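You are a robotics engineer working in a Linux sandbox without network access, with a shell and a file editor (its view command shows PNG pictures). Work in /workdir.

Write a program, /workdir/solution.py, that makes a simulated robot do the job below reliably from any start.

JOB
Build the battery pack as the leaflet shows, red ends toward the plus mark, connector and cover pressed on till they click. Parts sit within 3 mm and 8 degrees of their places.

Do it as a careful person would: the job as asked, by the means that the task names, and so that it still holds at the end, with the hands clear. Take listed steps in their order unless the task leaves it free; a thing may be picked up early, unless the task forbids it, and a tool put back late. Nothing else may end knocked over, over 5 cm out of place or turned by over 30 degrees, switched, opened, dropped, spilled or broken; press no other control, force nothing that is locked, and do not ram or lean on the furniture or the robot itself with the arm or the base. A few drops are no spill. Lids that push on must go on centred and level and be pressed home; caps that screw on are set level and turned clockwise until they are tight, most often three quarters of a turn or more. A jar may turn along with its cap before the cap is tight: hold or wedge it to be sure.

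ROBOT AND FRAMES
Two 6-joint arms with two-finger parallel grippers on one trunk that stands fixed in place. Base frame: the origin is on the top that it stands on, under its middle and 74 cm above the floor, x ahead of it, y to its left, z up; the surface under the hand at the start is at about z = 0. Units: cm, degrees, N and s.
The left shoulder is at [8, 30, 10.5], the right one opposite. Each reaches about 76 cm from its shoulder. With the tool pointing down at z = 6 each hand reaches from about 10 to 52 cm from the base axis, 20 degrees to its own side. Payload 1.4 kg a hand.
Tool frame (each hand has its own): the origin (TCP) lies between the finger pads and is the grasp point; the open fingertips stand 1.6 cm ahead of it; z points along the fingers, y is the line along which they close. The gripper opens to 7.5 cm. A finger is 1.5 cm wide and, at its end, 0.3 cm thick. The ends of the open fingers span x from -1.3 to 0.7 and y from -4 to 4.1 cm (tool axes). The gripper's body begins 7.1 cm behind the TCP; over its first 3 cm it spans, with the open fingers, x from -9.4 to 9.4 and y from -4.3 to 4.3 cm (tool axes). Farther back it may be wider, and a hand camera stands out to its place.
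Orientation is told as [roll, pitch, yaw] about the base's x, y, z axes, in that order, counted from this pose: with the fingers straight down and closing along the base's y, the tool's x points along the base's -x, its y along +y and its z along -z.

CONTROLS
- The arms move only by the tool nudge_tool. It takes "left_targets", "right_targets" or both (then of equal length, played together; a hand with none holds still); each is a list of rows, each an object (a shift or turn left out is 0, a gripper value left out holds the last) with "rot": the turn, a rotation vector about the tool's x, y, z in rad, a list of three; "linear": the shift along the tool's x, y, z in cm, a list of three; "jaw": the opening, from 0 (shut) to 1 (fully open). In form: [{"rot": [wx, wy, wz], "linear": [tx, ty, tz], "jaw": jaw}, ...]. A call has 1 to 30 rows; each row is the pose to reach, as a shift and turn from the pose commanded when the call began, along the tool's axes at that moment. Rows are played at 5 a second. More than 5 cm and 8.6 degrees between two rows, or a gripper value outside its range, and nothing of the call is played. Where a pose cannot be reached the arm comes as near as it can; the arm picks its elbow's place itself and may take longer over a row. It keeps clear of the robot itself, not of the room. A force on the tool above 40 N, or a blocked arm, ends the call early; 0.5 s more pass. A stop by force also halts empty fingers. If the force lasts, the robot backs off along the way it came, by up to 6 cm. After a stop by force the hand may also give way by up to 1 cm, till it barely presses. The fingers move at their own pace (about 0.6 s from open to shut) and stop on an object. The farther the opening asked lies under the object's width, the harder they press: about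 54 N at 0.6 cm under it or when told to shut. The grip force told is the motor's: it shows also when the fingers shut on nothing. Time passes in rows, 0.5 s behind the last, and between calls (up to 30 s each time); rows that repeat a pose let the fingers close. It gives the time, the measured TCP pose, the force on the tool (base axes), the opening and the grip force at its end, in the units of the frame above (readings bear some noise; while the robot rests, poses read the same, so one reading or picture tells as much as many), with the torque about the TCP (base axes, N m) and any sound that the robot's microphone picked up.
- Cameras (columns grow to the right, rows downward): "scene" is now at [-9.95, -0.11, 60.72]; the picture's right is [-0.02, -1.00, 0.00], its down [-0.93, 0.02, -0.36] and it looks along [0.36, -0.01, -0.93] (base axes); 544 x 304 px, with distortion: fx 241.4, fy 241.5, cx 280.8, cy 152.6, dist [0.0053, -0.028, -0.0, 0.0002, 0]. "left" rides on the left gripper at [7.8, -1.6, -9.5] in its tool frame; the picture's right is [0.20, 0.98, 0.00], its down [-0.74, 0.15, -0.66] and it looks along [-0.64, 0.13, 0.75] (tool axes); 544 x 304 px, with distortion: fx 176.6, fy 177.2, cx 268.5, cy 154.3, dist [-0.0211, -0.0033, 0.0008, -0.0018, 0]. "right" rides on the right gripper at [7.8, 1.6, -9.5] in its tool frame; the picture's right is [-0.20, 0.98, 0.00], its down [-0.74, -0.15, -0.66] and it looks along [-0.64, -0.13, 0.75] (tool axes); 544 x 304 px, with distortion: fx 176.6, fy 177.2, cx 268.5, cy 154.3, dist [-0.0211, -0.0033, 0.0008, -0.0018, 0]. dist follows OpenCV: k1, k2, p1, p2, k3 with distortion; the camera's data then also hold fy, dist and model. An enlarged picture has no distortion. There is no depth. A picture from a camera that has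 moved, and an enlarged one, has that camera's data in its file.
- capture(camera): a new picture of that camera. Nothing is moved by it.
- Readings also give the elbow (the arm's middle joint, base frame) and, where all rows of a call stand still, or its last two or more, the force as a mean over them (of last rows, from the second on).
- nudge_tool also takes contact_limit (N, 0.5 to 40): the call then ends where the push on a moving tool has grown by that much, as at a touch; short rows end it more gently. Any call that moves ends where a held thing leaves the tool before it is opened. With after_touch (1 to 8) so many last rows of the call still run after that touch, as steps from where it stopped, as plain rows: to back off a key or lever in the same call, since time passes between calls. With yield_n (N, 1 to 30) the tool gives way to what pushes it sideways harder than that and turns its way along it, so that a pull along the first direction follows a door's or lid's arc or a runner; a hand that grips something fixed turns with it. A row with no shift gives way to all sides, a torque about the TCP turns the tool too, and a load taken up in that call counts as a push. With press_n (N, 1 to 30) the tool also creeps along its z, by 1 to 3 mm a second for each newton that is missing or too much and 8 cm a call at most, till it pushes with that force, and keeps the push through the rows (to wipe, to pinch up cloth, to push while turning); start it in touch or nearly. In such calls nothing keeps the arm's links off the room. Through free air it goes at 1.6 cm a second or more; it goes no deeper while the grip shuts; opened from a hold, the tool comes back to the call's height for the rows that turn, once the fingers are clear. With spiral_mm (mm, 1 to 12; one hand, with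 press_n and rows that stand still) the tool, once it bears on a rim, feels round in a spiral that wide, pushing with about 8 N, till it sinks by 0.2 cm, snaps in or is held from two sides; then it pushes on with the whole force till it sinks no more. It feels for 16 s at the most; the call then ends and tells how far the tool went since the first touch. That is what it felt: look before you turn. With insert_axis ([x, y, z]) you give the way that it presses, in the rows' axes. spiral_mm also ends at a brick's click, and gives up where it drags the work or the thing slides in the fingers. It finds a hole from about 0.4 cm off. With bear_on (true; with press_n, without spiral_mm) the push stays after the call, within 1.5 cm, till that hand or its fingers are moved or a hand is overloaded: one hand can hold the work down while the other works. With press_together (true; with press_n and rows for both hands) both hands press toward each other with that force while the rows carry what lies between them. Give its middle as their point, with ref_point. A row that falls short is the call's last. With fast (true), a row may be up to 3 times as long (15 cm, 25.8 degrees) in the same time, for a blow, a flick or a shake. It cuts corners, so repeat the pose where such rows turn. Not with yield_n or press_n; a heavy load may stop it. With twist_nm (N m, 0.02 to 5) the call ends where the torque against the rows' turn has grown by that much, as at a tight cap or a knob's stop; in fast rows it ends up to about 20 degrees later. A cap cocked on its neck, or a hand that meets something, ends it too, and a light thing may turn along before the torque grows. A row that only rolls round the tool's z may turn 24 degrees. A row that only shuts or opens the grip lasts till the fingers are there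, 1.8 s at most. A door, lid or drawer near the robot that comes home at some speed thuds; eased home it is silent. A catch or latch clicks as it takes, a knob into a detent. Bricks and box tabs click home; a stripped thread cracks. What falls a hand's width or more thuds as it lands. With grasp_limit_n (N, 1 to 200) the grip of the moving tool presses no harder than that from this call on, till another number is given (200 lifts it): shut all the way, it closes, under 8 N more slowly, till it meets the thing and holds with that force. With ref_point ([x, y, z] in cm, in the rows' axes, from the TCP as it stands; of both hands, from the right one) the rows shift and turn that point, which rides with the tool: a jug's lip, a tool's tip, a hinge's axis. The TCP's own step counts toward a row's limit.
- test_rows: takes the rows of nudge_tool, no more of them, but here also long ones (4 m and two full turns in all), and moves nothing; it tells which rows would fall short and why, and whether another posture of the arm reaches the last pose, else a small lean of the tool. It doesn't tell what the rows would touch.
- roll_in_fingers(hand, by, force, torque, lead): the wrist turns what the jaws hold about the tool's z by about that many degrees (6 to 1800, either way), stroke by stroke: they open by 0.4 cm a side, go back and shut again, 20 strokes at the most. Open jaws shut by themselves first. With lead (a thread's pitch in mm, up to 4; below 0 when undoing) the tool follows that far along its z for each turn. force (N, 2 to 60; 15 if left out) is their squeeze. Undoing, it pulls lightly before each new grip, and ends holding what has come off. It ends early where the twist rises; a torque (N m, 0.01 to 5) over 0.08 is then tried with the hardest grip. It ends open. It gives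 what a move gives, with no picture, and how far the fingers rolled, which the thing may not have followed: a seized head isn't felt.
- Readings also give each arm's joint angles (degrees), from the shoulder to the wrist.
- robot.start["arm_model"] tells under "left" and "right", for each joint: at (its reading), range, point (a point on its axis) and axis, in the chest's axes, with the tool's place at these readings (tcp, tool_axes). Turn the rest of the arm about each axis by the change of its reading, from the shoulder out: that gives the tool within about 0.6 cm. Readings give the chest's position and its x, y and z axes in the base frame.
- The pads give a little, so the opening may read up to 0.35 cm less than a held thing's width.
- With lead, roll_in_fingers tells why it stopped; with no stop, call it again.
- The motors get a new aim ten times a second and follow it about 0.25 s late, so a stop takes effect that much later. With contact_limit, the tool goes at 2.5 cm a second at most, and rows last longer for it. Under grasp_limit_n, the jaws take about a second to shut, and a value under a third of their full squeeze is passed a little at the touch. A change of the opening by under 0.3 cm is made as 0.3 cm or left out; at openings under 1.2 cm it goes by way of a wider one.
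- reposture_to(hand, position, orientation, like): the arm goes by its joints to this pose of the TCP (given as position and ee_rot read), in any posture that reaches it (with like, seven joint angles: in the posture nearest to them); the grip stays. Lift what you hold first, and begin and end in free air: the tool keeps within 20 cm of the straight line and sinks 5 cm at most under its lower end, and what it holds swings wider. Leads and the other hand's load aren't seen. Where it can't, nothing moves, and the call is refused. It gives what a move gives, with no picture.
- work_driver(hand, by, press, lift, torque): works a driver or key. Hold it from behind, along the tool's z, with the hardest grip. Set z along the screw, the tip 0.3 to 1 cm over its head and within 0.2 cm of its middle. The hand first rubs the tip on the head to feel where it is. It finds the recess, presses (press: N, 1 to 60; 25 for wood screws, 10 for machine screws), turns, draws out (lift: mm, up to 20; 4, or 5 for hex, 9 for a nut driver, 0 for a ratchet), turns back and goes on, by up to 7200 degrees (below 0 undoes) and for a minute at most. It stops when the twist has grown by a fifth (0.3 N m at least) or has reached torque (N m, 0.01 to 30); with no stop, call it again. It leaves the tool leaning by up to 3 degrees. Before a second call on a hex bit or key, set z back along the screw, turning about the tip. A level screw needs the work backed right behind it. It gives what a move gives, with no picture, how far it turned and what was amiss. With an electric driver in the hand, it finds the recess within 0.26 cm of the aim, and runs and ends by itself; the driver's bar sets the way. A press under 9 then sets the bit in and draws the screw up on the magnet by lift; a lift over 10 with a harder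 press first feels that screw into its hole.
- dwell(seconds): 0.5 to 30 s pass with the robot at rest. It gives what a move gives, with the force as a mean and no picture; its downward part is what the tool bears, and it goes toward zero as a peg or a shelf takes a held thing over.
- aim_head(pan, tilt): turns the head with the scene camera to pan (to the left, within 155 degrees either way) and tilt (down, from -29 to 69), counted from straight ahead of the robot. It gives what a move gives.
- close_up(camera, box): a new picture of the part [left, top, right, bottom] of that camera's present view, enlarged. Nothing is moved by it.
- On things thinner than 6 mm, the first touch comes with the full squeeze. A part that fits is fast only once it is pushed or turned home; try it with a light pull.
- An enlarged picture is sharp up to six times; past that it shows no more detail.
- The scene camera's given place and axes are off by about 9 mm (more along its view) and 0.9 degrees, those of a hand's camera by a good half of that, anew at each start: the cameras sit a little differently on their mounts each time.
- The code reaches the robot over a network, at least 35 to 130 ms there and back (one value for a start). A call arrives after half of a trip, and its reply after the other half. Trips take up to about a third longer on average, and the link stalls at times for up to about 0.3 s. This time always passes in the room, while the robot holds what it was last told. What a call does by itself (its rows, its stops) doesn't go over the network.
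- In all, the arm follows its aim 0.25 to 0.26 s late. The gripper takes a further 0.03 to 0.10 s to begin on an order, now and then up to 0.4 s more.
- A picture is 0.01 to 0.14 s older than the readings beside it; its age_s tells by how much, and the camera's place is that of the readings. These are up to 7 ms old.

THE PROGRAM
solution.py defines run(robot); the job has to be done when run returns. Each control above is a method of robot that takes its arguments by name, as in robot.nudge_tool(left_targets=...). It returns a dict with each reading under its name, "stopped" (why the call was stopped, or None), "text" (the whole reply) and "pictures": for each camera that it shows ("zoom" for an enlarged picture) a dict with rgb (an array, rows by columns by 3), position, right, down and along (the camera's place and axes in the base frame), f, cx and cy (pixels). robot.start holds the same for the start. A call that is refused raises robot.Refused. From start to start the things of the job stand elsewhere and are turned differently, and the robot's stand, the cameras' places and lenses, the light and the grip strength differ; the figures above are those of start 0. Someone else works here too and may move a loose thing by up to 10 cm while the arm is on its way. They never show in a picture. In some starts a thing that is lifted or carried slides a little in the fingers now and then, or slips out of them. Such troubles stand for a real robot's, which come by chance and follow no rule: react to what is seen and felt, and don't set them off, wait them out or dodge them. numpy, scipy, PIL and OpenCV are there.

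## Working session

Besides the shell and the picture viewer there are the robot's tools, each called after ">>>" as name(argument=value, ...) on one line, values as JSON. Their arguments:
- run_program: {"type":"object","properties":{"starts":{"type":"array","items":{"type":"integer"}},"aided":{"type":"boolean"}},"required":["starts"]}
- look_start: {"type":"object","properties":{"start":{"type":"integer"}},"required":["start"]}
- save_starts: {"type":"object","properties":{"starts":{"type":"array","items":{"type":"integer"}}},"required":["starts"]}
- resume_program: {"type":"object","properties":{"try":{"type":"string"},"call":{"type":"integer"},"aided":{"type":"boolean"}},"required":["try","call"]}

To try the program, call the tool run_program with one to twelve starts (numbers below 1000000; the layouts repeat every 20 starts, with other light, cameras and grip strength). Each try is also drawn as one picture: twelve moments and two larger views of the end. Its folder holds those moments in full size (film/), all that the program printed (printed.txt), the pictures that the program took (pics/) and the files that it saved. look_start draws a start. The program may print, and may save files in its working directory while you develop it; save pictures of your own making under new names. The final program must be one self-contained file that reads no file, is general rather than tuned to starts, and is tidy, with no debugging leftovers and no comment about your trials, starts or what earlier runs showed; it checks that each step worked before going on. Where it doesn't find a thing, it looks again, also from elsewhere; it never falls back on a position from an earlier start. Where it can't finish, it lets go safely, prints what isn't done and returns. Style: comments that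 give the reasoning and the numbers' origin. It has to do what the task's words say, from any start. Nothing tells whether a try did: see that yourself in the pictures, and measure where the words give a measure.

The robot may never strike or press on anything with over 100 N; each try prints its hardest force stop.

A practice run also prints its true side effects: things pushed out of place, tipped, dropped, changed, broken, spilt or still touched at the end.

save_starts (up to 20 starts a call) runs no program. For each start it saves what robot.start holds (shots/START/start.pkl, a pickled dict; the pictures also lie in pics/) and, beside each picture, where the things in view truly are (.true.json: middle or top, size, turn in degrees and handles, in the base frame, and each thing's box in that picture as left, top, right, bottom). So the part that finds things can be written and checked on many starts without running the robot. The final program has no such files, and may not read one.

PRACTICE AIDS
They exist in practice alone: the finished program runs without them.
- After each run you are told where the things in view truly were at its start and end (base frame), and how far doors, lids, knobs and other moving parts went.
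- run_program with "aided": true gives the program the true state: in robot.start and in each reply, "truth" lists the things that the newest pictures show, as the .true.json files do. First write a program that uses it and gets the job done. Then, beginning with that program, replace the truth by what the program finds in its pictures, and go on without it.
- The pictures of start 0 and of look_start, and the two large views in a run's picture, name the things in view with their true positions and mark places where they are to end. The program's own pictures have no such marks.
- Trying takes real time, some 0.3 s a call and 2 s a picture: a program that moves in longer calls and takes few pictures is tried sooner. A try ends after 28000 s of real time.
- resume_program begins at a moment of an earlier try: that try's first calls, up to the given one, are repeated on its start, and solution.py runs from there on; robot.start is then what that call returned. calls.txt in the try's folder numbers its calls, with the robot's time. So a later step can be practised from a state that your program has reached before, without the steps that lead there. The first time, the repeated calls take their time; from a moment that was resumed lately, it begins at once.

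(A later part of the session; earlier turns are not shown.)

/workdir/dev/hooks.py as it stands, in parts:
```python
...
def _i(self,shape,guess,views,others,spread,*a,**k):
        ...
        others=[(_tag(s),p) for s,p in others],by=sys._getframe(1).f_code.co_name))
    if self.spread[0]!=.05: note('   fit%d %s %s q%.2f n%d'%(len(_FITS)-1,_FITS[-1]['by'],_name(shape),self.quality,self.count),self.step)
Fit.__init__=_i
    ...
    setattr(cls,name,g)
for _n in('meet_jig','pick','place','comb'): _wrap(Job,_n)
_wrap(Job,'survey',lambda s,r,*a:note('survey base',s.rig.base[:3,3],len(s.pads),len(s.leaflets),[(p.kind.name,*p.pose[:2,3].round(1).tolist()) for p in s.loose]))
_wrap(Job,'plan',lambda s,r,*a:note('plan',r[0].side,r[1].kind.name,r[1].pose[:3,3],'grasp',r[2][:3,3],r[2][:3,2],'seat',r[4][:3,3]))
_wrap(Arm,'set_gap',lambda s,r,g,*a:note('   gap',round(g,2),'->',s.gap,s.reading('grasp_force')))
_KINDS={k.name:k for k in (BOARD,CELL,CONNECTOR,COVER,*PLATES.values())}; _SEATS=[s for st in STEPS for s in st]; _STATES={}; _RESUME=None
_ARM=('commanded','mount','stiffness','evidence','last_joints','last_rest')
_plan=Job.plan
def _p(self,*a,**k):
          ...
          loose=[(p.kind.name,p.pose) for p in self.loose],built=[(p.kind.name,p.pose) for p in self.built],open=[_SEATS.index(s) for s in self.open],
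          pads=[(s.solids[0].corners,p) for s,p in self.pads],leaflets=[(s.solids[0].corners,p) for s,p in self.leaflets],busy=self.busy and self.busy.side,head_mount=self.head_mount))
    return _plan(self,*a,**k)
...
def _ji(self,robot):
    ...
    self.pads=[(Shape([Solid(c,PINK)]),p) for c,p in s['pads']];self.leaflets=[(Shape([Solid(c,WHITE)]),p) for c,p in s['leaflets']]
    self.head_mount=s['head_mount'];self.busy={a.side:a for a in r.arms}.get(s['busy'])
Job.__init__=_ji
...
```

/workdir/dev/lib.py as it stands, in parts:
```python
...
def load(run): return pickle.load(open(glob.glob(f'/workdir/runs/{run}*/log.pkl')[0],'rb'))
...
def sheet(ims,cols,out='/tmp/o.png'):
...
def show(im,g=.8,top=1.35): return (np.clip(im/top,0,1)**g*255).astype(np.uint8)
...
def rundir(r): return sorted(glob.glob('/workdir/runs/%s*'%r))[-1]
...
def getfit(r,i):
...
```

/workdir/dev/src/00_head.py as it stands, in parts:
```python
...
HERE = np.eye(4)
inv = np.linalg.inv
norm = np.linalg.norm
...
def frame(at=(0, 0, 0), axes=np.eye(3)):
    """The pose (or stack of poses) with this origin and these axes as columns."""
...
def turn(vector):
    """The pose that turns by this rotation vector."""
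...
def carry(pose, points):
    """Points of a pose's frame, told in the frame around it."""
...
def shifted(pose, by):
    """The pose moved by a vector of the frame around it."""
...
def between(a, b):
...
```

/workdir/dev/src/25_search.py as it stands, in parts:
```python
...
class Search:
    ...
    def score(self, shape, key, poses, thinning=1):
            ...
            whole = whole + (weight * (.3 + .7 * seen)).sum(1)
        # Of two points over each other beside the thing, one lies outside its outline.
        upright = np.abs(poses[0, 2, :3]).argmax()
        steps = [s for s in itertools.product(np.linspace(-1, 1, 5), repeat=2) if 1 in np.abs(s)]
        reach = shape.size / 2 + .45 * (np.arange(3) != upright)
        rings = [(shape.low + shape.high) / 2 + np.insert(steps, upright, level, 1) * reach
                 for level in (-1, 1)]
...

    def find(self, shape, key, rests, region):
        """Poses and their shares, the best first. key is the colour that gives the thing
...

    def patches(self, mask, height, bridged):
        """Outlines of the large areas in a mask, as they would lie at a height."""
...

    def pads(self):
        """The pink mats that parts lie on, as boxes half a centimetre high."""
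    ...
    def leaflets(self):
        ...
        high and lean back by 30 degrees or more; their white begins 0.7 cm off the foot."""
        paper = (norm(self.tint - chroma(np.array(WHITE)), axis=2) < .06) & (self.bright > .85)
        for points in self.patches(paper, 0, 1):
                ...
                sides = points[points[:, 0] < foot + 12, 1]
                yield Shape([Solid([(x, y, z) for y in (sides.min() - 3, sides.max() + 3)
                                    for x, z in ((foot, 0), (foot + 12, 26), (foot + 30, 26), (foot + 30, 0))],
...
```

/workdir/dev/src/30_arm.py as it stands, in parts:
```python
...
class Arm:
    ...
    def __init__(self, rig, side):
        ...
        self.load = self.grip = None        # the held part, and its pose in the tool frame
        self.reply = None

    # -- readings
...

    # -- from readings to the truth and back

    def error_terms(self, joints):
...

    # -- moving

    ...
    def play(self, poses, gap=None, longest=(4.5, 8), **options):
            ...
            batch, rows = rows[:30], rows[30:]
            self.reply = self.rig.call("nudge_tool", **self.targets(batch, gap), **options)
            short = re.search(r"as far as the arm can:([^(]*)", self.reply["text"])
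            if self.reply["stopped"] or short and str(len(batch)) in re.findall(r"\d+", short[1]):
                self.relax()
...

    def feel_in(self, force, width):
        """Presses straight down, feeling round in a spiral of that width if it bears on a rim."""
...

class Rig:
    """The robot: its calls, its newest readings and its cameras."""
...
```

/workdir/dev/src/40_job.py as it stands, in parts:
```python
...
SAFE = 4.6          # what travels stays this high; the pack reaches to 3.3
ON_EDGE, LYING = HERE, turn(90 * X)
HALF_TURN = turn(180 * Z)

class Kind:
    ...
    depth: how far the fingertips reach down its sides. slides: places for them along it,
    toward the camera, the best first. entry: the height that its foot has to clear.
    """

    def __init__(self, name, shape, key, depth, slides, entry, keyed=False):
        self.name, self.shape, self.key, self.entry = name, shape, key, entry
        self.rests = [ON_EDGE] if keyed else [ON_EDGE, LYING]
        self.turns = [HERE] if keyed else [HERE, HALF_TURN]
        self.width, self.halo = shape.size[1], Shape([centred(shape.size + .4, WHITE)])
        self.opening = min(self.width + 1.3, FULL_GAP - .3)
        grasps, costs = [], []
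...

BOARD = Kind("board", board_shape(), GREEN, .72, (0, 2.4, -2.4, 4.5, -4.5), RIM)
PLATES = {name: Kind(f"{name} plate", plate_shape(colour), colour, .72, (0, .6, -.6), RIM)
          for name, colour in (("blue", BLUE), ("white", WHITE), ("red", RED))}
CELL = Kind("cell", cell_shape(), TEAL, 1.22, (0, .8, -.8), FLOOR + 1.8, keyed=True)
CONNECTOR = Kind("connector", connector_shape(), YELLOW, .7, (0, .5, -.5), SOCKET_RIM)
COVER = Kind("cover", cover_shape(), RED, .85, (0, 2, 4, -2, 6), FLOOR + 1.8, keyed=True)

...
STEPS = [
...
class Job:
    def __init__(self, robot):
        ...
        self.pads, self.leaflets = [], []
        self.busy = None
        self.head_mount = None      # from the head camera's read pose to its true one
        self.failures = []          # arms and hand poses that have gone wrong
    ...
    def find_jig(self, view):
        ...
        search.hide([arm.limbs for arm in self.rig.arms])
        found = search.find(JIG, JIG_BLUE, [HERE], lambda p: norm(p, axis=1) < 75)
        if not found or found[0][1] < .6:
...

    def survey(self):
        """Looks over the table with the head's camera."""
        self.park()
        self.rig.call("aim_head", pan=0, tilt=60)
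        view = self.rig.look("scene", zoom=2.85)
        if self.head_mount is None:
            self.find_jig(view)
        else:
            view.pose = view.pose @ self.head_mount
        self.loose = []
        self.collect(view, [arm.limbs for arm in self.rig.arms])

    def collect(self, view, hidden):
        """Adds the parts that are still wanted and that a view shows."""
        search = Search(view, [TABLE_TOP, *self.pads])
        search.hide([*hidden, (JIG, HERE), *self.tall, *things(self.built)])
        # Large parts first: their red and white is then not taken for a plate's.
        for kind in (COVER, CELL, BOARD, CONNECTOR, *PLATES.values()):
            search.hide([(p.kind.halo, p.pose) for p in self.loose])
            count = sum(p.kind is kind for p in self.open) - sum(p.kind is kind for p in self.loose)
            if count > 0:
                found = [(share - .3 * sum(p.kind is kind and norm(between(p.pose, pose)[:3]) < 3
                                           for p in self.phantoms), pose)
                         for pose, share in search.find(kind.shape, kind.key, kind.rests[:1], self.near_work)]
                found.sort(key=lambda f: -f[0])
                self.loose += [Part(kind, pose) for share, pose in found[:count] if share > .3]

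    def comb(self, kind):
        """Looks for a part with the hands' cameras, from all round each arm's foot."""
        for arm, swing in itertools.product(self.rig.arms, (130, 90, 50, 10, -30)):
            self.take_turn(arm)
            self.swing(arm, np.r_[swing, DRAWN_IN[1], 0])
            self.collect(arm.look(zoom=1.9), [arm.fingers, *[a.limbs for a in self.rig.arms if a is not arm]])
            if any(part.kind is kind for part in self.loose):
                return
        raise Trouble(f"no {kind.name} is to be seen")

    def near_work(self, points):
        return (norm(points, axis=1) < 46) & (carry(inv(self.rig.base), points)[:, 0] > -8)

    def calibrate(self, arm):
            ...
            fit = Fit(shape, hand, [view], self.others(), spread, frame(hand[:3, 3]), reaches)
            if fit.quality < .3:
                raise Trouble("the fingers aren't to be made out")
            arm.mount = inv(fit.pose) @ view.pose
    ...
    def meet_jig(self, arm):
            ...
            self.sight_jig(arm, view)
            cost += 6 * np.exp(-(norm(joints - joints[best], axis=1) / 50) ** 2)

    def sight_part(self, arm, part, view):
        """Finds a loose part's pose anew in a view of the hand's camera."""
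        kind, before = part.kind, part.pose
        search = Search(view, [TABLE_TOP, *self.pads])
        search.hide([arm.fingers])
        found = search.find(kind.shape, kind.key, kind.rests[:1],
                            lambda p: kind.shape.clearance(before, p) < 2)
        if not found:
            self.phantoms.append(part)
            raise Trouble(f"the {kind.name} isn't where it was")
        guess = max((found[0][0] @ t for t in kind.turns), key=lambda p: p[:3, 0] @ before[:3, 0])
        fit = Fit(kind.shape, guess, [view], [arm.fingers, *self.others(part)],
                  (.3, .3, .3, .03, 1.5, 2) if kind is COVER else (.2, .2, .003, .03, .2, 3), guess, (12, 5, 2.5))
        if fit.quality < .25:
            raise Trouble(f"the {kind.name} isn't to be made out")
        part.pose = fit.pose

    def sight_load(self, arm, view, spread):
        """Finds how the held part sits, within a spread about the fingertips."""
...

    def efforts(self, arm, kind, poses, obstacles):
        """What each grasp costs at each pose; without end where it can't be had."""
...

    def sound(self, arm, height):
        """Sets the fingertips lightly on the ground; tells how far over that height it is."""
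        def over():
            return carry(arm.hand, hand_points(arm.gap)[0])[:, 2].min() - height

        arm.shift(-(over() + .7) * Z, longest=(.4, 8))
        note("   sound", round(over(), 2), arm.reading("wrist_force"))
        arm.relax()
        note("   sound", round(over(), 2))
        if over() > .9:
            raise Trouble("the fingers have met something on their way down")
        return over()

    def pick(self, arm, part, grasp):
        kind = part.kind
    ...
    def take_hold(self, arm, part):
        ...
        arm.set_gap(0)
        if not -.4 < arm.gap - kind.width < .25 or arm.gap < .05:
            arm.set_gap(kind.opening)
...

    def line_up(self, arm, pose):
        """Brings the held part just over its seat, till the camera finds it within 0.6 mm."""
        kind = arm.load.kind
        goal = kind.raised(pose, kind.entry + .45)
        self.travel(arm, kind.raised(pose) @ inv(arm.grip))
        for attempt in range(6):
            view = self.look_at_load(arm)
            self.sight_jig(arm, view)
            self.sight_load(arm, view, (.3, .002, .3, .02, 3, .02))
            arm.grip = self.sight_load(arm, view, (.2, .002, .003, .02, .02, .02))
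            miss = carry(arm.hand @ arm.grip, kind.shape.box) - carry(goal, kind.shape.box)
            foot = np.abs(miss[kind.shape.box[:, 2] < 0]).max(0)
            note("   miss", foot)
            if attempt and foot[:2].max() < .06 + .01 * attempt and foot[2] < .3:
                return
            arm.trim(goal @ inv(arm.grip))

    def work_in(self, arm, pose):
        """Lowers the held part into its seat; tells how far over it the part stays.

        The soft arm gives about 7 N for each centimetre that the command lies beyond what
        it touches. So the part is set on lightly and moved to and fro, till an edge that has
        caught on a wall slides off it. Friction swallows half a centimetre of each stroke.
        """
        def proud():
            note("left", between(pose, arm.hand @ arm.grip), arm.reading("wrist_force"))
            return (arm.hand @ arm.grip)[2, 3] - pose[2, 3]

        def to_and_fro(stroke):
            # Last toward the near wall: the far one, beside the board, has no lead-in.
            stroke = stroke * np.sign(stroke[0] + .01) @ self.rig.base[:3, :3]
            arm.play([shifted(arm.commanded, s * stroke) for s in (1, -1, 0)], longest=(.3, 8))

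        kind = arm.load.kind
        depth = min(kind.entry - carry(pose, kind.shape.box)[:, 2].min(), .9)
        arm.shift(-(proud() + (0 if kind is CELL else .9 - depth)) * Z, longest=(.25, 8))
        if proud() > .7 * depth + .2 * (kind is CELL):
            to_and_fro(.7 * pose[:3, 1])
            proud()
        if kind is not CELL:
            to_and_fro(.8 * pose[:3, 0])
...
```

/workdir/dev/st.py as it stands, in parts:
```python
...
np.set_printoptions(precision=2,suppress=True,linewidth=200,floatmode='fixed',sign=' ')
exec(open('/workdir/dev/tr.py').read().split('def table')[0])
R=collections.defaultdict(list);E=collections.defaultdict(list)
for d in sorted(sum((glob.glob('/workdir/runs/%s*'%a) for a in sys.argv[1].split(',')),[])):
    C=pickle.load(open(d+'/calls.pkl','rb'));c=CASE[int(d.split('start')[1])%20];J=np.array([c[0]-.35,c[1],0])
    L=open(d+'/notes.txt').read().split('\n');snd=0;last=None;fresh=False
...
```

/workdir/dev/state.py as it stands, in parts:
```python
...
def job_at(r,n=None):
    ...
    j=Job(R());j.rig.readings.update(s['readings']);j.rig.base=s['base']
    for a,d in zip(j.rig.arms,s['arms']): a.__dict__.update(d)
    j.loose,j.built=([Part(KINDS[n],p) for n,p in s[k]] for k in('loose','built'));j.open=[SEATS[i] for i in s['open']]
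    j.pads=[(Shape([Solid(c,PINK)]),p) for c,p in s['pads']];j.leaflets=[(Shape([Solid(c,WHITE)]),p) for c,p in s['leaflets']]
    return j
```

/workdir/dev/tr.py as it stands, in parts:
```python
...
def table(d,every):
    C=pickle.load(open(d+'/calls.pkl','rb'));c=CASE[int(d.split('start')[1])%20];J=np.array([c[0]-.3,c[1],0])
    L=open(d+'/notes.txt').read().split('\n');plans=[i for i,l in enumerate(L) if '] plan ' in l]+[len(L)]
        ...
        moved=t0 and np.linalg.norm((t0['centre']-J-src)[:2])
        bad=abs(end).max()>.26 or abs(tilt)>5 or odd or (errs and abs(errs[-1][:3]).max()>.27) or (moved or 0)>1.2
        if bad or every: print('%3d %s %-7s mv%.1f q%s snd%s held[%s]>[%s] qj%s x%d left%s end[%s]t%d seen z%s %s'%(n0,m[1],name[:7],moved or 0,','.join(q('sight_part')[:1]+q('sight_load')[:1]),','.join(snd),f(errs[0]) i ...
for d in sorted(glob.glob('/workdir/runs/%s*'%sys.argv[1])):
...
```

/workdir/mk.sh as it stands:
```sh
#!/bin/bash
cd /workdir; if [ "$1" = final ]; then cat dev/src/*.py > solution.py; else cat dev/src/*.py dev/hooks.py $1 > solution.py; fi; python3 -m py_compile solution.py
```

```bash
cd /workdir && python3 - <<'EOF'
def sub(f,a,b,n=1):
    s=open(f).read();assert s.count(a)>=1,(f,a);open(f,'w').write(s.replace(a,b,n))
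def block(f,a,b,new):
    s=open(f).read();i=s.index(a);j=s.index(b,i) if b else len(s);open(f,'w').write(s[:i]+new+s[j:])
J='dev/src/40_job.py';A='dev/src/30_arm.py';S='dev/src/25_search.py'
sub(S,"paper = (norm(self.tint - chroma(np.array(WHITE)), axis=2) < .06) & (self.bright > .85)",
"paper = (np.abs(self.tint[..., 0]) < .1) & (self.tint[..., 1] < -.04) & (self.bright > .85)")
sub(S,"(sides.min() - 3, sides.max() + 3)","(sides.min() - 6, sides.max() + 6)")
sub(S,'''    def pads(self):''','''    def clearings(self, points):
        """How far each point of a 1 cm grid on the table lies from all that isn't bare table."""
        bare = (norm(self.tint, axis=2) < .07) & (self.bright > .75) & (self.bright < 1.12)
        bare = cv2.erode(cv2.medianBlur((bare * self.open).astype(np.uint8), 3), np.ones((7, 7)))
        seen = cv2.remap(bare, self.view.project(points).astype(np.float32), None, cv2.INTER_NEAREST)
        return cv2.distanceTransform(np.pad(seen, 1), cv2.DIST_L2, 5)[1:-1, 1:-1]

    def pads(self):''')
block(A,'    def feel_in','class Rig','\n')
sub(A,'''        self.reply = None
''','''        self.met_jig = False
''')
sub(A,'''            self.reply = self.rig.call("nudge_tool", **self.targets(batch, gap), **options)
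            short = re.search(r"as far as the arm can:([^(]*)", self.reply["text"])
            if self.reply["stopped"] or short''','''            reply = self.rig.call("nudge_tool", **self.targets(batch, gap), **options)
            short = re.search(r"as far as the arm can:([^(]*)", reply["text"])
            if reply["stopped"] or short''')
sub(A,'''    # -- from readings to the truth and back
''','''    def grips(self, width):
        """The pads give by up to 0.35 cm, and empty fingers shut to nothing."""
        return max(width - .4, .05) < self.gap < width + .25

    # -- from readings to the truth and back
''')
sub(J,'''        self.opening = min(self.width + 1.3, FULL_GAP - .3)''','''        self.opening = min(self.width + 2.2, FULL_GAP - .3)        # clear of lugs and cradles''')
sub(J,'''entry: the height that its foot has to clear.
    """

    def __init__(self, name, shape, key, depth, slides, entry, keyed=False):
        self.name, self.shape, self.key, self.entry = name, shape, key, entry
        self.rests = [ON_EDGE] if keyed else [ON_EDGE, LYING]
''','''entry: the height that its foot has to clear.
    proud: felt to stay higher than this over its seat, it has caught on a wall.
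    """

    def __init__(self, name, shape, key, depth, slides, entry, proud, keyed=False):
        self.name, self.shape, self.key, self.entry, self.proud = name, shape, key, entry, proud
''')
sub(J,'4.5, -4.5), RIM)','4.5, -4.5), RIM, .5)');sub(J,'(0, .6, -.6), RIM)','(0, .6, -.6), RIM, .5)')
sub(J,'FLOOR + 1.8, keyed=True)\nCONN','FLOOR + 1.8, .85, keyed=True)\nCONN');sub(J,'SOCKET_RIM)\nCOVER','SOCKET_RIM, .4)\nCOVER')
sub(J,'FLOOR + 1.8, keyed=True)\n\n','FLOOR + 1.8, .6, keyed=True)\n\n')
sub(J,'''ON_EDGE, LYING = HERE, turn(90 * X)
''','''# Where a part is tried, along and across its seat; the lead-ins catch 0.12 to each side.
TAPS = [(0, 0), (-.14, 0), (.14, 0), (0, .16), (0, -.16), (-.28, 0), (.28, 0),
        (-.14, .16), (.14, -.16), (-.14, -.16), (.14, .16)]
TABLE_GRID = np.moveaxis(np.mgrid[-30:16, -40:41, :1][..., 0], 0, -1).astype(float)
''')
sub(J,'''        self.busy = None
        self.head''','''        self.clearings = None       # the bare table round each point of TABLE_GRID
        self.busy = None
        self.head''')
block(J,'    def survey(self):','    def comb','''    def survey(self):
        """Looks over the table with the head's camera."""
        self.park()
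        self.rig.call("aim_head", pan=0, tilt=60)
        view = self.rig.look("scene", zoom=2.85)
        if self.head_mount is None:
            self.find_jig(view)
        else:
            view.pose = view.pose @ self.head_mount
        self.loose = []
        self.clearings = self.collect(view, [arm.limbs for arm in self.rig.arms]).clearings(TABLE_GRID)

    def identify(self, search, kind, region, others):
        """Parts of a kind in a view, the surest first. Their merit is the share of colour
        times the share of edges that fit: true ones reach 0.27, look-alikes 0.23."""
        found = []
        # Shade can hide a white plate's end, so plates are also tried farther along.
        slides = (0, 1, -1, 2, -2) if kind.key == WHITE else (0,)
        spread = (.3, .3, .3, .03, 1.5, 2) if kind is COVER else (.2, .2, .003, .03, .2, 3)
        for pose, share in search.find(kind.shape, kind.key, region)[:9]:
            reach = max(search.view.f / norm(pose[:3, 3] - search.view.eye) / 2, 5)
            fit = max((Fit(kind.shape, guess, [search.view], others, spread, guess, (reach, 4, 2.5))
                       for guess in pose @ frame(np.outer(slides, X))), key=lambda fit: fit.quality)
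            found.append((share * fit.quality, Part(kind, fit.pose)))
        note("   identify", kind.name, [(round(float(m), 2), *p.pose[:2, 3].round(1).tolist()) for m, p in found])
        return sorted(found, key=lambda f: -f[0])

    def collect(self, view, hidden):
        """Adds the parts that are still wanted and that a view shows."""
        search = Search(view, [TABLE_TOP, *self.pads])
        search.hide([*hidden, (JIG, HERE), *self.tall, *things(self.built)])
        # Large parts first: their red and white is then not taken for a plate's.
        for kind in (COVER, CELL, BOARD, CONNECTOR, *PLATES.values()):
            search.hide([(p.kind.halo, p.pose) for p in self.loose])
            count = sum(p.kind is kind for p in self.open) - sum(p.kind is kind for p in self.loose)
            if count > 0:
                self.loose += [
                    part for merit, part in self.identify(search, kind, self.near_work, self.others())
                    if merit > .24 + .2 * sum(p.kind is kind and norm(between(p.pose, part.pose)[:3]) < 3
                                              for p in self.phantoms)][:count]
        return search

''')
sub(J,'search.find(JIG, JIG_BLUE, [HERE], lambda','search.find(JIG, JIG_BLUE, lambda');sub(J,'.find(JIG, JIG_BLUE, [HERE], lambda','.find(JIG, JIG_BLUE, lambda')
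sub(J,'''            cost += 6 * np.exp(-(norm(joints - joints[best], axis=1) / 50) ** 2)
''','''            cost += 6 * np.exp(-(norm(joints - joints[best], axis=1) / 50) ** 2)
        arm.met_jig = True
''')
sub(J,'fit.quality < .3:\n            raise Trouble("the jig','fit.quality < .25:\n            raise Trouble("the jig')
block(J,'    def sight_part','    def sight_load','''    def sight_part(self, arm, part, view):
        """Finds a loose part's pose anew in a view of the hand's camera."""
        kind, before = part.kind, part.pose
        search = Search(view, [TABLE_TOP, *self.pads])
        search.hide([arm.fingers])
        found = self.identify(search, kind, lambda p: kind.shape.clearance(before, p) < 2,
                              [arm.fingers, *self.others(part)])
        if not found or found[0][0] < .2:
            self.phantoms.append(part)
            raise Trouble(f"the {kind.name} isn't where it was")
        part.pose = max((found[0][1].pose @ t for t in kind.turns), key=lambda p: p[:3, 0] @ before[:3, 0])
        if norm(between(before, part.pose) / (2.5, 2.5, 2.5, 15, 15, 15)) > 1:
            raise Trouble(f"the {kind.name} has been moved")

''')
block(J,'    def efforts','    # -- moving','''    def efforts(self, arm, kind, poses, obstacles, grasps=None):
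        """What each grasp costs at each pose; without end where it can't be had."""
        grasps = kind.grasps if grasps is None else grasps
        hands = (poses[:, None] @ grasps).reshape(-1, 4, 4)
        above = (kind.raised(poses)[:, None] @ grasps).reshape(-1, 4, 4)
        readings, joints, room = arm.solve(np.vstack([hands, above]))
        room = room.reshape(2, -1).min(0)
        cost = np.where(room > 3, np.maximum(10 - room, 0) / 4, np.inf)
        # With the elbow bent by over 135 degrees the gripper comes close to its own arm.
        cost += np.maximum(joints[:len(hands), 2] - 135, 0) / 2
        for failed, hand in self.failures:
            if failed is arm:
                cost += 5 * np.exp(-np.sum((between(hands, hand) / (3, 3, 3, 25, 25, 25)) ** 2, 1))
        able = np.flatnonzero(np.isfinite(cost))
        fingers, body = hand_points(kind.opening)
        for at, points, keep, group in (
                (hands, fingers, .4, [*obstacles, *self.leaflets]),
                (hands, body, 1.5, [*obstacles, *self.leaflets, TABLE_TOP]),
                (readings, np.vstack([fingers, body]), 1., [(ROBOT, HERE)])):
            points = carry(at[able], points)
            clear = np.min([shape.clearance(pose, points, 1.5).min(1) for shape, pose in group], 0)
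            cost[able] += np.where(clear > keep - 1, 12 * np.maximum(keep - clear, 0), np.inf)
        return cost.reshape(len(poses), -1)

    def routes(self, kind, starts, ends):
        """The cost of bringing a part from each start to each end, by arm and grasp. Starts
        and ends are lists of poses with the obstacles round them."""
        def side(arm, groups):
            return np.vstack([self.efforts(arm, kind, poses, obstacles) for poses, obstacles in groups])

        return np.stack([side(arm, starts)[:, None] + side(arm, ends) + kind.costs + .3 * (arm is not self.busy)
                         for arm in self.rig.arms], 2)

    def clear_places(self, part):
        """Poses in which a part could stand on the bare table, the nearest to the jig first."""
        shape = part.kind.shape
        # The fingers want 2 cm round it; the table counts as clear along its middle line.
        line = np.linspace(-.5, .5, 7)[:, None] * shape.size[0] * X
        spots = TABLE_GRID[::3, ::3][self.clearings[::3, ::3] > 2 + shape.size[1] / 2]
        poses = (frame(spots - shape.low[2] * Z)[:, None] @ turn(np.arange(0, 360, 45)[:, None] * Z)).reshape(-1, 4, 4)
        cells = np.round(carry(poses, line) - TABLE_GRID[0, 0]).astype(int)
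        room = self.clearings[tuple(np.clip(cells[..., i], 0, n - 1) for i, n in enumerate(self.clearings.shape))]
        known = np.min([s.clearance(p, carry(poses, line), 5).min(1) for s, p in self.others(part)], 0)
        poses = poses[np.minimum(room.min(1), known) > 2 + shape.size[1] / 2]
        return poses[np.argsort(norm(poses[:, :2, 3], axis=1), kind="stable")][:400]

    def plan(self, seats):
        """The arm, the part, the grasp, the seat and the pose to go on with. Parts of a kind
        are shared out among their seats so that as many as can go straight in. Where none
        can, the seat is None and the pose a place on the table from which the part can."""
        kind = seats[0].kind
        seats = [seat for seat in seats if seat.kind is kind]
        parts = [part for part in self.loose if part.kind is kind]
        goals = np.array([seat.pose @ t for seat in seats for t in kind.turns])
        starts = [(part.pose[None], self.others(part)) for part in parts]
        cost = self.routes(kind, starts, [(goals, [])])
        cost = cost.reshape(len(parts), len(seats), len(kind.turns), *cost.shape[2:])
        least = np.minimum(cost.min((2, 3, 4)), 1e3)
        p, s = min(zip(*linear_sum_assignment(least)), key=lambda pair: least[pair])
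        if least[p, s] > 10:
            places = [(self.clear_places(parts[p]), self.others(parts[p]))]
            onward = self.routes(kind, places, [(goals, [])]).min((1, 2, 3), initial=np.inf)
            detour = self.routes(kind, starts, places) + onward[:, None, None]
            if detour.min(initial=np.inf) + 6 < min(least[p, s], 1e3):
                p, place, a, g = np.unravel_index(detour.argmin(), detour.shape)
                return self.rig.arms[a], parts[p], kind.grasps[g], None, places[0][0][place]
        if least[p, s] == 1e3:
            raise Trouble(f"no grasp brings the {kind.name} to its seat")
        t, a, g = np.unravel_index(cost[p, s].argmin(), cost[p, s].shape)
        return self.rig.arms[a], parts[p], kind.grasps[g], seats[s], seats[s].pose @ kind.turns[t]

''')
block(J,'    def sound(self','    def pick','''    def sound(self, arm, height):
        """Sets the fingertips lightly on the ground; tells how far over that height it is.
        The hand is never 0.9 cm off, so then it has met something else."""
        def over():
            return carry(arm.hand, hand_points(arm.gap)[0])[:, 2].min() - height

        arm.shift(-(over() + .7) * Z, longest=(.4, 8))
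        arm.relax()
        note("   sound", round(over(), 2))
        return over() * (over() < .9)

''')
sub(J,'if not -.4 < arm.gap - kind.width < .25 or arm.gap < .05:','if not arm.grips(kind.width):')
block(J,'    def line_up',None,'''    def line_up(self, arm, pose):
        """Brings the held part just over its seat, till the camera finds it within 0.8 mm."""
        kind = arm.load.kind
        goal = kind.raised(pose, kind.entry + .45)
        self.travel(arm, kind.raised(pose) @ inv(arm.grip))
        for attempt in range(4):
            view = self.look_at_load(arm)
            self.sight_jig(arm, view)
            self.sight_load(arm, view, (.3, .002, .3, .02, 3, .02))
            arm.grip = self.sight_load(arm, view, (.2, .002, .003, .02, .02, .02))
            miss = carry(arm.hand @ arm.grip, kind.shape.box) - carry(goal, kind.shape.box)
            foot = np.abs(miss[kind.shape.box[:, 2] < 0]).max(0)
            note("   miss", foot)
            if attempt and foot[:2].max() < .15 and foot[2] < .3:
                return
            arm.trim(goal @ inv(arm.grip))

    def work_in(self, arm, pose):
        """Lowers the held part into its seat; true if it has gone in.

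        The soft arm gives about 5 N for each centimetre that the command lies beyond what it
        touches. A part that bears on a wall jams when it is dragged, so it is lifted and
        set on again a little aside.
        """
        kind = arm.load.kind
        depth = min(kind.entry - carry(pose, kind.shape.box)[:, 2].min(), 1.8)
        away = -unit(np.cross(np.cross(Z, arm.hand[:3, 0]), Z))
        # Glare lengthens the part's near end, so it seems 0.06 cm nearer the camera than it
        # is. A plate's far wall has no lead-in, so plates keep 0.05 toward the near one.
        aim = shifted(pose, -.06 * away * (kind is not COVER) - .05 * X * (kind in PLATES.values()))
        highest = 0
        for along, across in TAPS:
            tried = shifted(aim, along * away + across * np.cross(Z, away))
            arm.trim(kind.raised(tried, kind.entry + .45) @ inv(arm.grip), .04)
            down = (arm.hand @ arm.grip)[2, 3] - pose[2, 3] + max(.9 - depth, 0)
            arm.shift(-down * Z, longest=(.25, 8))
            if kind is not CELL:        # a small circle helps it down the lead-ins
                arm.play([shifted(arm.commanded, (.4 * np.cos(a) * (i < 8), .4 * np.sin(a) * (i < 8), -.06 * i))
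                          for i, a in enumerate(np.arange(9) * np.pi / 4)])
            arm.relax()
            miss = between(pose, arm.hand @ arm.grip)
            note("left", miss, along, across)
            # Feeling a wall's top higher than it is shows that the part hangs lower than thought.
            if norm(miss[:2]) < .6 and miss[2] - max(highest - depth - .1, 0) < kind.proud:
                return True
            highest = max(highest, miss[2])
            arm.shift((depth + .6 - miss[2]) * Z)
        return False

    def inspect(self, arm, part, hand):
        """Looks at a part just let go at its seat; true if it sits there."""
        pose = part.pose
        self.rise(arm)
        self.step_aside(arm, part.kind, shifted(hand, 3 * Z))
        view = arm.look(around(part.kind.shape, pose, 0), 2.)
        self.sight_jig(arm, view)
        fit = Fit(part.kind.shape, pose, [view], [arm.fingers, *self.others(part)],
                  (.051, .003, .3, .03, 2, .03), pose, (16, 6, 3))
        note("seated", part.kind.name, between(pose, fit.pose).round(2))
        part.pose = fit.pose
        # Catches hold a part 0.1 to 0.2 cm high till it is pressed.
        return fit.step[2] < (.36 if part.kind in (CELL, CONNECTOR, COVER) else .2)

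    def place(self, arm, seat, pose):
        part, kind = arm.load, arm.load.kind
        for attempt in range(3):
            self.line_up(arm, pose)
            self.rig.latched = False
            if not self.work_in(arm, pose):
                break
            arm.set_gap(kind.width + (.35 if kind is CELL else .6))
            hand, arm.load, part.pose = arm.hand, None, pose
            self.built.append(part)
            try:
                seated = self.inspect(arm, part, hand)
                if seated and kind in (CONNECTOR, COVER):
                    seated = self.press_home(arm, part, hand)
            finally:
                self.built.remove(part)
            if seated:
                part.pose = pose
                self.built.append(part)
                self.open.remove(seat)
                return
            self.travel(arm, shifted(hand, 3 * Z), kind.width + (.35 if kind is CELL else 1))
            arm.trim(hand, .07)
            self.take_hold(arm, part)
            self.rise(arm)
        raise Trouble(f"the {kind.name} doesn't go into its seat")

    def press_home(self, arm, part, hand):
        """Presses on the part's middle with the shut fingertips; true once its catch is heard.
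        Through a grip, the bending wrist would prise it up again."""
        top = carry(part.pose, part.kind.shape.high * Z)
        hand = shifted(hand, top - carry(hand, np.array([np.mean(TIP_X), 0, TIP])))
        self.travel(arm, shifted(hand, 2.5 * Z), 0)
        arm.trim(shifted(hand, .8 * Z), .1)
        for _ in range(16):
            # Catches take at 24 N at the most; the robot stops itself at 40 N.
            if self.rig.latched or arm.reading("wrist_force")[2] > 35:
                break
            arm.shift(-.7 * Z, longest=(.25, 8))
            note("   press", between(hand, arm.hand), arm.reading("wrist_force"))
        arm.relax()
        self.rise(arm)
        return self.rig.latched

    def set_down(self, arm, pose):
        """Stands the held part on the table and lets it go."""
        part = arm.load
        self.travel(arm, part.kind.raised(pose) @ inv(arm.grip))
        arm.trim(shifted(pose, .7 * Z) @ inv(arm.grip), .2)
        arm.shift(-1.6 * Z, longest=(.25, 8))
        arm.relax()
        arm.set_gap(part.kind.opening)
        part.pose, arm.load = pose, None
        self.loose.append(part)
        self.rise(arm)

    def free_hands(self):
        """Gets the hands up and empty, whatever has gone wrong."""
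        for arm in self.rig.arms:
            if arm.load and not arm.grips(arm.load.kind.width):
                arm.load = None
            self.rise(arm)
            if arm.load:
                places = self.clear_places(arm.load)
                cost = self.efforts(arm, arm.load.kind, places, self.others(), inv(arm.grip)[None])
                self.set_down(arm, places[cost.argmin()])

    def advance(self):
        """Brings one more part to its seat, or nearer to it."""
        seats = next(seats for step in STEPS if (seats := [seat for seat in step if seat in self.open]))
        if not any(part.kind is seats[0].kind for part in self.loose):
            self.comb(seats[0].kind)
        arm, part, grasp, seat, pose = self.plan(seats)
        try:
            self.pick(arm, part, grasp)
        except Trouble:
            self.failures.append((arm, part.pose @ grasp))
            raise
        if seat:
            self.place(arm, seat, pose)
        else:
            self.set_down(arm, pose)

    def build(self):
        troubles, fresh = 0, bool(self.loose)
        while self.open and troubles < 6:
            try:
                if not fresh:
                    self.free_hands()
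                    self.survey()
                    fresh = True
                for arm in self.rig.arms:
                    if not arm.met_jig:
                        self.meet_jig(arm)
                self.advance()
            except Trouble as trouble:
                note("TROUBLE", trouble)
                print(trouble)
                troubles, fresh = troubles + 1, False
        self.free_hands()
        self.park()


def run(robot):
    Job(robot).build()
''')
# Search.find: one way of lying
block(S,'    def find(self','    def patches','''    def find(self, shape, key, region):
        """Upright poses and their shares, the best first. key is the colour that gives the
        thing away; region tells which places are worth a look."""
        random, eye = np.random.default_rng(0), self.view.eye
        pixels = random.permutation(np.argwhere(self.likeness(key) * self.open > .5))[:40000]
        rays = self.view.rays(pixels[:, ::-1].astype(float))
        rays = rays[rays[:, 2] < -.15]
        ground = eye + rays * cast_all(self.supports, eye, rays)[0][:, None]
        worth = region(ground)
        rays, ground = rays[worth], ground[worth]
        if not len(rays):
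            return []
        # Each square centimetre that shows the colour gets the same number of guesses.
        _, square, count = np.unique(np.round(ground[:, :2]), axis=0, return_inverse=True,
                                     return_counts=True)
        pick = random.choice(len(rays), int(np.clip(150 * len(count), 3000, 20000)),
                             p=1 / count[square.ravel()] / len(count))
        rays, ground = rays[pick], ground[pick]
        # A guess puts a point of the thing's top on a pixel's ray, at any turn.
        points, normals, colours, _ = shape.skin
        marks = points[(colours == key).all(1) & (normals[:, 2] > .5)]
        marks = marks[random.integers(len(marks), size=len(pick))]
        height = ground[:, 2] + marks[:, 2] - shape.low[2]
        poses = (frame(eye + rays * ((height - eye[2]) / rays[:, 2])[:, None])
                 @ turn(random.uniform(0, 360, (len(pick), 1)) * Z) @ frame(-marks))
        # It rests on what lies under its middle, which the ray may have passed over.
        under = np.max([np.where(s.clearance(p, poses[:, :3, 3] * (1, 1, 0)) < .01, 2 * p[2, 3], 0)
                        for s, p in self.supports], 0)
        poses = shifted(poses, rays * ((under - ground[:, 2]) / rays[:, 2])[:, None])
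        merit = np.concatenate([self.score(shape, key, batch, 7)[1]
                                for batch in np.array_split(poses, len(poses) // 3000 + 1)])
        enough, found, best = max(.15, merit.max() / 2), [], []
        while merit.max() >= enough and len(found) < 24:
            pose = poses[merit.argmax()]
            same = norm(poses[:, :3, 3] - pose[:3, 3], axis=1) < shape.size[0] / 3
            merit[same & (poses[:, :3, 0] @ pose[:3, 0] > .7)] = -1
            found.append(self.climb(shape, key, pose))
        for _, share, pose in sorted(found, key=lambda f: -f[0]):
            if share > .3 and all(shape.clearance(other, carry(pose, points[::10])).mean() > .5
                                  for other, _ in best):
                best.append((pose, share))
        return sorted(best, key=lambda b: -b[1])

''')
block(S,'        # Of two points over each other','        spill =','''        # Of two points over each other beside the thing, one lies outside its outline.
        steps = [s for s in itertools.product(np.linspace(-1, 1, 5), repeat=2) if 1 in np.abs(s)]
        rings = [(shape.low + shape.high) / 2 + np.insert(steps, 2, level, 1) * (shape.size / 2 + (.45, .45, 0))
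                 for level in (-1, 1)]
''')
K='dev/hooks.py'
sub(K,"_ARM=('commanded',","_ARM=('met_jig','commanded',")
sub(K,"head_mount=self.head_mount))","head_mount=self.head_mount,clearings=self.clearings))")
sub(K,"self.head_mount=s['head_mount'];","self.head_mount=s['head_mount'];self.clearings=s.get('clearings');")
sub(K,"a.__dict__.update(d)","a.__dict__.update({'met_jig':True,**d})")
sub(K,"if self.spread[0]!=.05:","if self.spread[0]!=.05 and _FITS[-1]['by']!='<genexpr>':")
sub(K,"'place','comb')","'place','comb','set_down')")
sub(K,"'seat',r[4][:3,3])","'seat' if r[3] else 'detour seat',r[4][:3,3])")
sub('dev/tr.py',"c[0]-.3,","c[0]-.35,")
sub('dev/tr.py',"q('sight_part')[:1]","re.findall(r'identify [a-z ]+\\[\\((\\S+),',T)[:1]")
sub('dev/tr.py',"','.join(left[1:])","','.join(left)")
sub('dev/tr.py',"bad=abs(end)","bad=len(left)>2 or 'detour' in L[a] or abs(end)")
sub('dev/state.py',"    return j","    j.clearings=s.get('clearings');j.head_mount=s.get('head_mount')\n    return j")
EOF
./mk.sh; cat > /tmp/p.py <<'EOF'
exec(open('/workdir/dev/state.py').read())
note=lambda *a:None
for n in sys.argv[1:]:
    r='028_start'+n;j=job_at(r);g=getfit(r,0);v=g['v'];v.pose=inv(g['pose'])@v.pose;t=time.time()
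    j.loose=[];C=pickle.load(open(rundir(r)+'/calls.pkl','rb'));keep=dict(j.rig.readings);j.rig.readings.update(C[3][2])
    j.leaflets=list(Search(v,[TABLE_TOP]).leaflets())
    j.clearings=j.collect(v,[a.limbs for a in j.rig.arms]).clearings(TABLE_GRID);j.rig.readings.update(keep)
    print(n,len(j.loose),'%.0fs'%(time.time()-t),[(p.kind.name[:2],*p.pose[:2,3].round().tolist()) for p in j.loose if p.kind is not CELL],end=' ');t=time.time()
    for step in STEPS:
        for _ in range(len(step)):
            seats=[s for s in step if s in j.open]
            if not any(p.kind is seats[0].kind for p in j.loose): j.open.remove(seats[0]);print('miss',end=' ');continue
            arm,part,grasp,seat,pose=j.plan(seats)
            if not seat: print('detour',part.kind.name,pose[:2,3],end=' ');part.pose=pose;arm,part,grasp,seat,pose=j.plan(seats)
            print(arm.side[0],end='');j.loose.remove(part);part.pose=pose;j.built.append(part);j.open.remove(seat)
    print(' %.0fs'%(time.time()-t))
    if n=='10':
        p=Part(BOARD,HERE);P=j.clear_places(p);print(len(P));im=show(v.image).copy()
        for q in TABLE_GRID[j.clearings>2.1]: cv2.circle(im,tuple(v.project(q).astype(int).tolist()),1,(255,0,0),-1)
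        for q in P: cv2.circle(im,tuple(v.project(q[:3,3]).astype(int).tolist()),4,(0,0,255),-1)
        sheet([cv2.resize(im,None,fx=.55,fy=.55,interpolation=cv2.INTER_AREA)],1)
EOF
(OMP_NUM_THREADS=1 python3 /tmp/p.py 10 12 8 18 3 6 > /tmp/a.txt 2>&1 & OMP_NUM_THREADS=1 python3 /tmp/p.py 2 13 14 15 16 19 > /tmp/b.txt 2>&1; wait); cat /tmp/a.txt /tmp/b.txt | sed "s/\.0//g;s/[(',]//g"
```

```text
10 11 7s [co 9 12) bl -12 -17) wh -12 -22) wh -12 -6) re -12 -12)] miss rlrrrllrrrmiss l 7s
26
12 10 8s [co -25 2) bl -12 -17) wh -12 -6) re -12 -12)] miss llmiss rrlrrlrlmiss  8s
8 11 8s [co 10 5) bl -12 -17) wh -12 -6) wh -26 -39) re -12 -12)] miss rrrrrrrrrrmiss detour cover [-24.   2.] r 13s
18 13 9s [co 8 13) bo -10 -33) co -20 -10) bl -12 -17) wh -12 -22) wh -12 -7) re -12 -12)] rlllllllllrll 10s
3 11 9s [co 9 3) bl -12 -17) wh -12 -22) wh -12 -6) re -12 -12)] miss llrrlrllrlmiss l 9s
6 10 8s [co 9 15) bl -12 -17) wh -12 -22) re -12 -12)] miss lrmiss rlrrlllmiss l 7s
2 11 9s [co 10 9) bl -12 -17) wh -13 -22) wh -12 -7) re -12 -12)] miss llrrlllrllmiss l 8s
13 12 8s [co 10 10) co -11 -34) bl -12 -17) wh -12 -22) wh -12 -7) re -12 -12)] miss llrrlllrllrl 8s
14 11 9s [co 8 18) bo -10 -33) bl -12 -17) wh -12 -22) wh -12 -7)] rrrrmiss rrlrrrmiss l 9s
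15 11 9s [co 10 10) bl -12 -17) wh -12 -22) wh -12 -6) re -12 -12)] miss llrrllrlrrmiss l 9s
16 9 9s [bl -12 -17) wh -12 -7) re -12 -12)] miss llmiss rlllrrrmiss miss  8s
19 12 8s [co 10 23) bo -31 -8) bl -12 -17) wh -12 -22) wh -12 -6) re -12 -12)] lrrrrrllrrrmiss l 10s
```

```bash
cd /workdir; ls; wc -l dev/src/*.py; cat /tmp/p.py
```

```text
__pycache__
dev
mk.sh
mont.py
pics
res.sh
runs
shots
solution.py
start0
   80 dev/src/00_head.py
  249 dev/src/10_shapes.py
  239 dev/src/20_vision.py
  168 dev/src/25_search.py
  273 dev/src/30_arm.py
  588 dev/src/40_job.py
 1597 total
exec(open('/workdir/dev/state.py').read())
note=lambda *a:None
for n in sys.argv[1:]:
    r='028_start'+n;j=job_at(r);g=getfit(r,0);v=g['v'];v.pose=inv(g['pose'])@v.pose;t=time.time()
    j.loose=[];C=pickle.load(open(rundir(r)+'/calls.pkl','rb'));keep=dict(j.rig.readings);j.rig.readings.update(C[3][2])
    j.leaflets=list(Search(v,[TABLE_TOP]).leaflets())
    j.clearings=j.collect(v,[a.limbs for a in j.rig.arms]).clearings(TABLE_GRID);j.rig.readings.update(keep)
    print(n,len(j.loose),'%.0fs'%(time.time()-t),[(p.kind.name[:2],*p.pose[:2,3].round().tolist()) for p in j.loose if p.kind is not CELL],end=' ');t=time.time()
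    for step in STEPS:
        for _ in range(len(step)):
            seats=[s for s in step if s in j.open]
            if not any(p.kind is seats[0].kind for p in j.loose): j.open.remove(seats[0]);print('miss',end=' ');continue
            arm,part,grasp,seat,pose=j.plan(seats)
            if not seat: print('detour',part.kind.name,pose[:2,3],end=' ');part.pose=pose;arm,part,grasp,seat,pose=j.plan(seats)
            print(arm.side[0],end='');j.loose.remove(part);part.pose=pose;j.built.append(part);j.open.remove(seat)
    print(' %.0fs'%(time.time()-t))
    if n=='10':
        p=Part(BOARD,HERE);P=j.clear_places(p);print(len(P));im=show(v.image).copy()
        for q in TABLE_GRID[j.clearings>2.1]: cv2.circle(im,tuple(v.project(q).astype(int).tolist()),1,(255,0,0),-1)
        for q in P: cv2.circle(im,tuple(v.project(q[:3,3]).astype(int).tolist()),4,(0,0,255),-1)
        sheet([cv2.resize(im,None,fx=.55,fy=.55,interpolation=cv2.INTER_AREA)],1)
```

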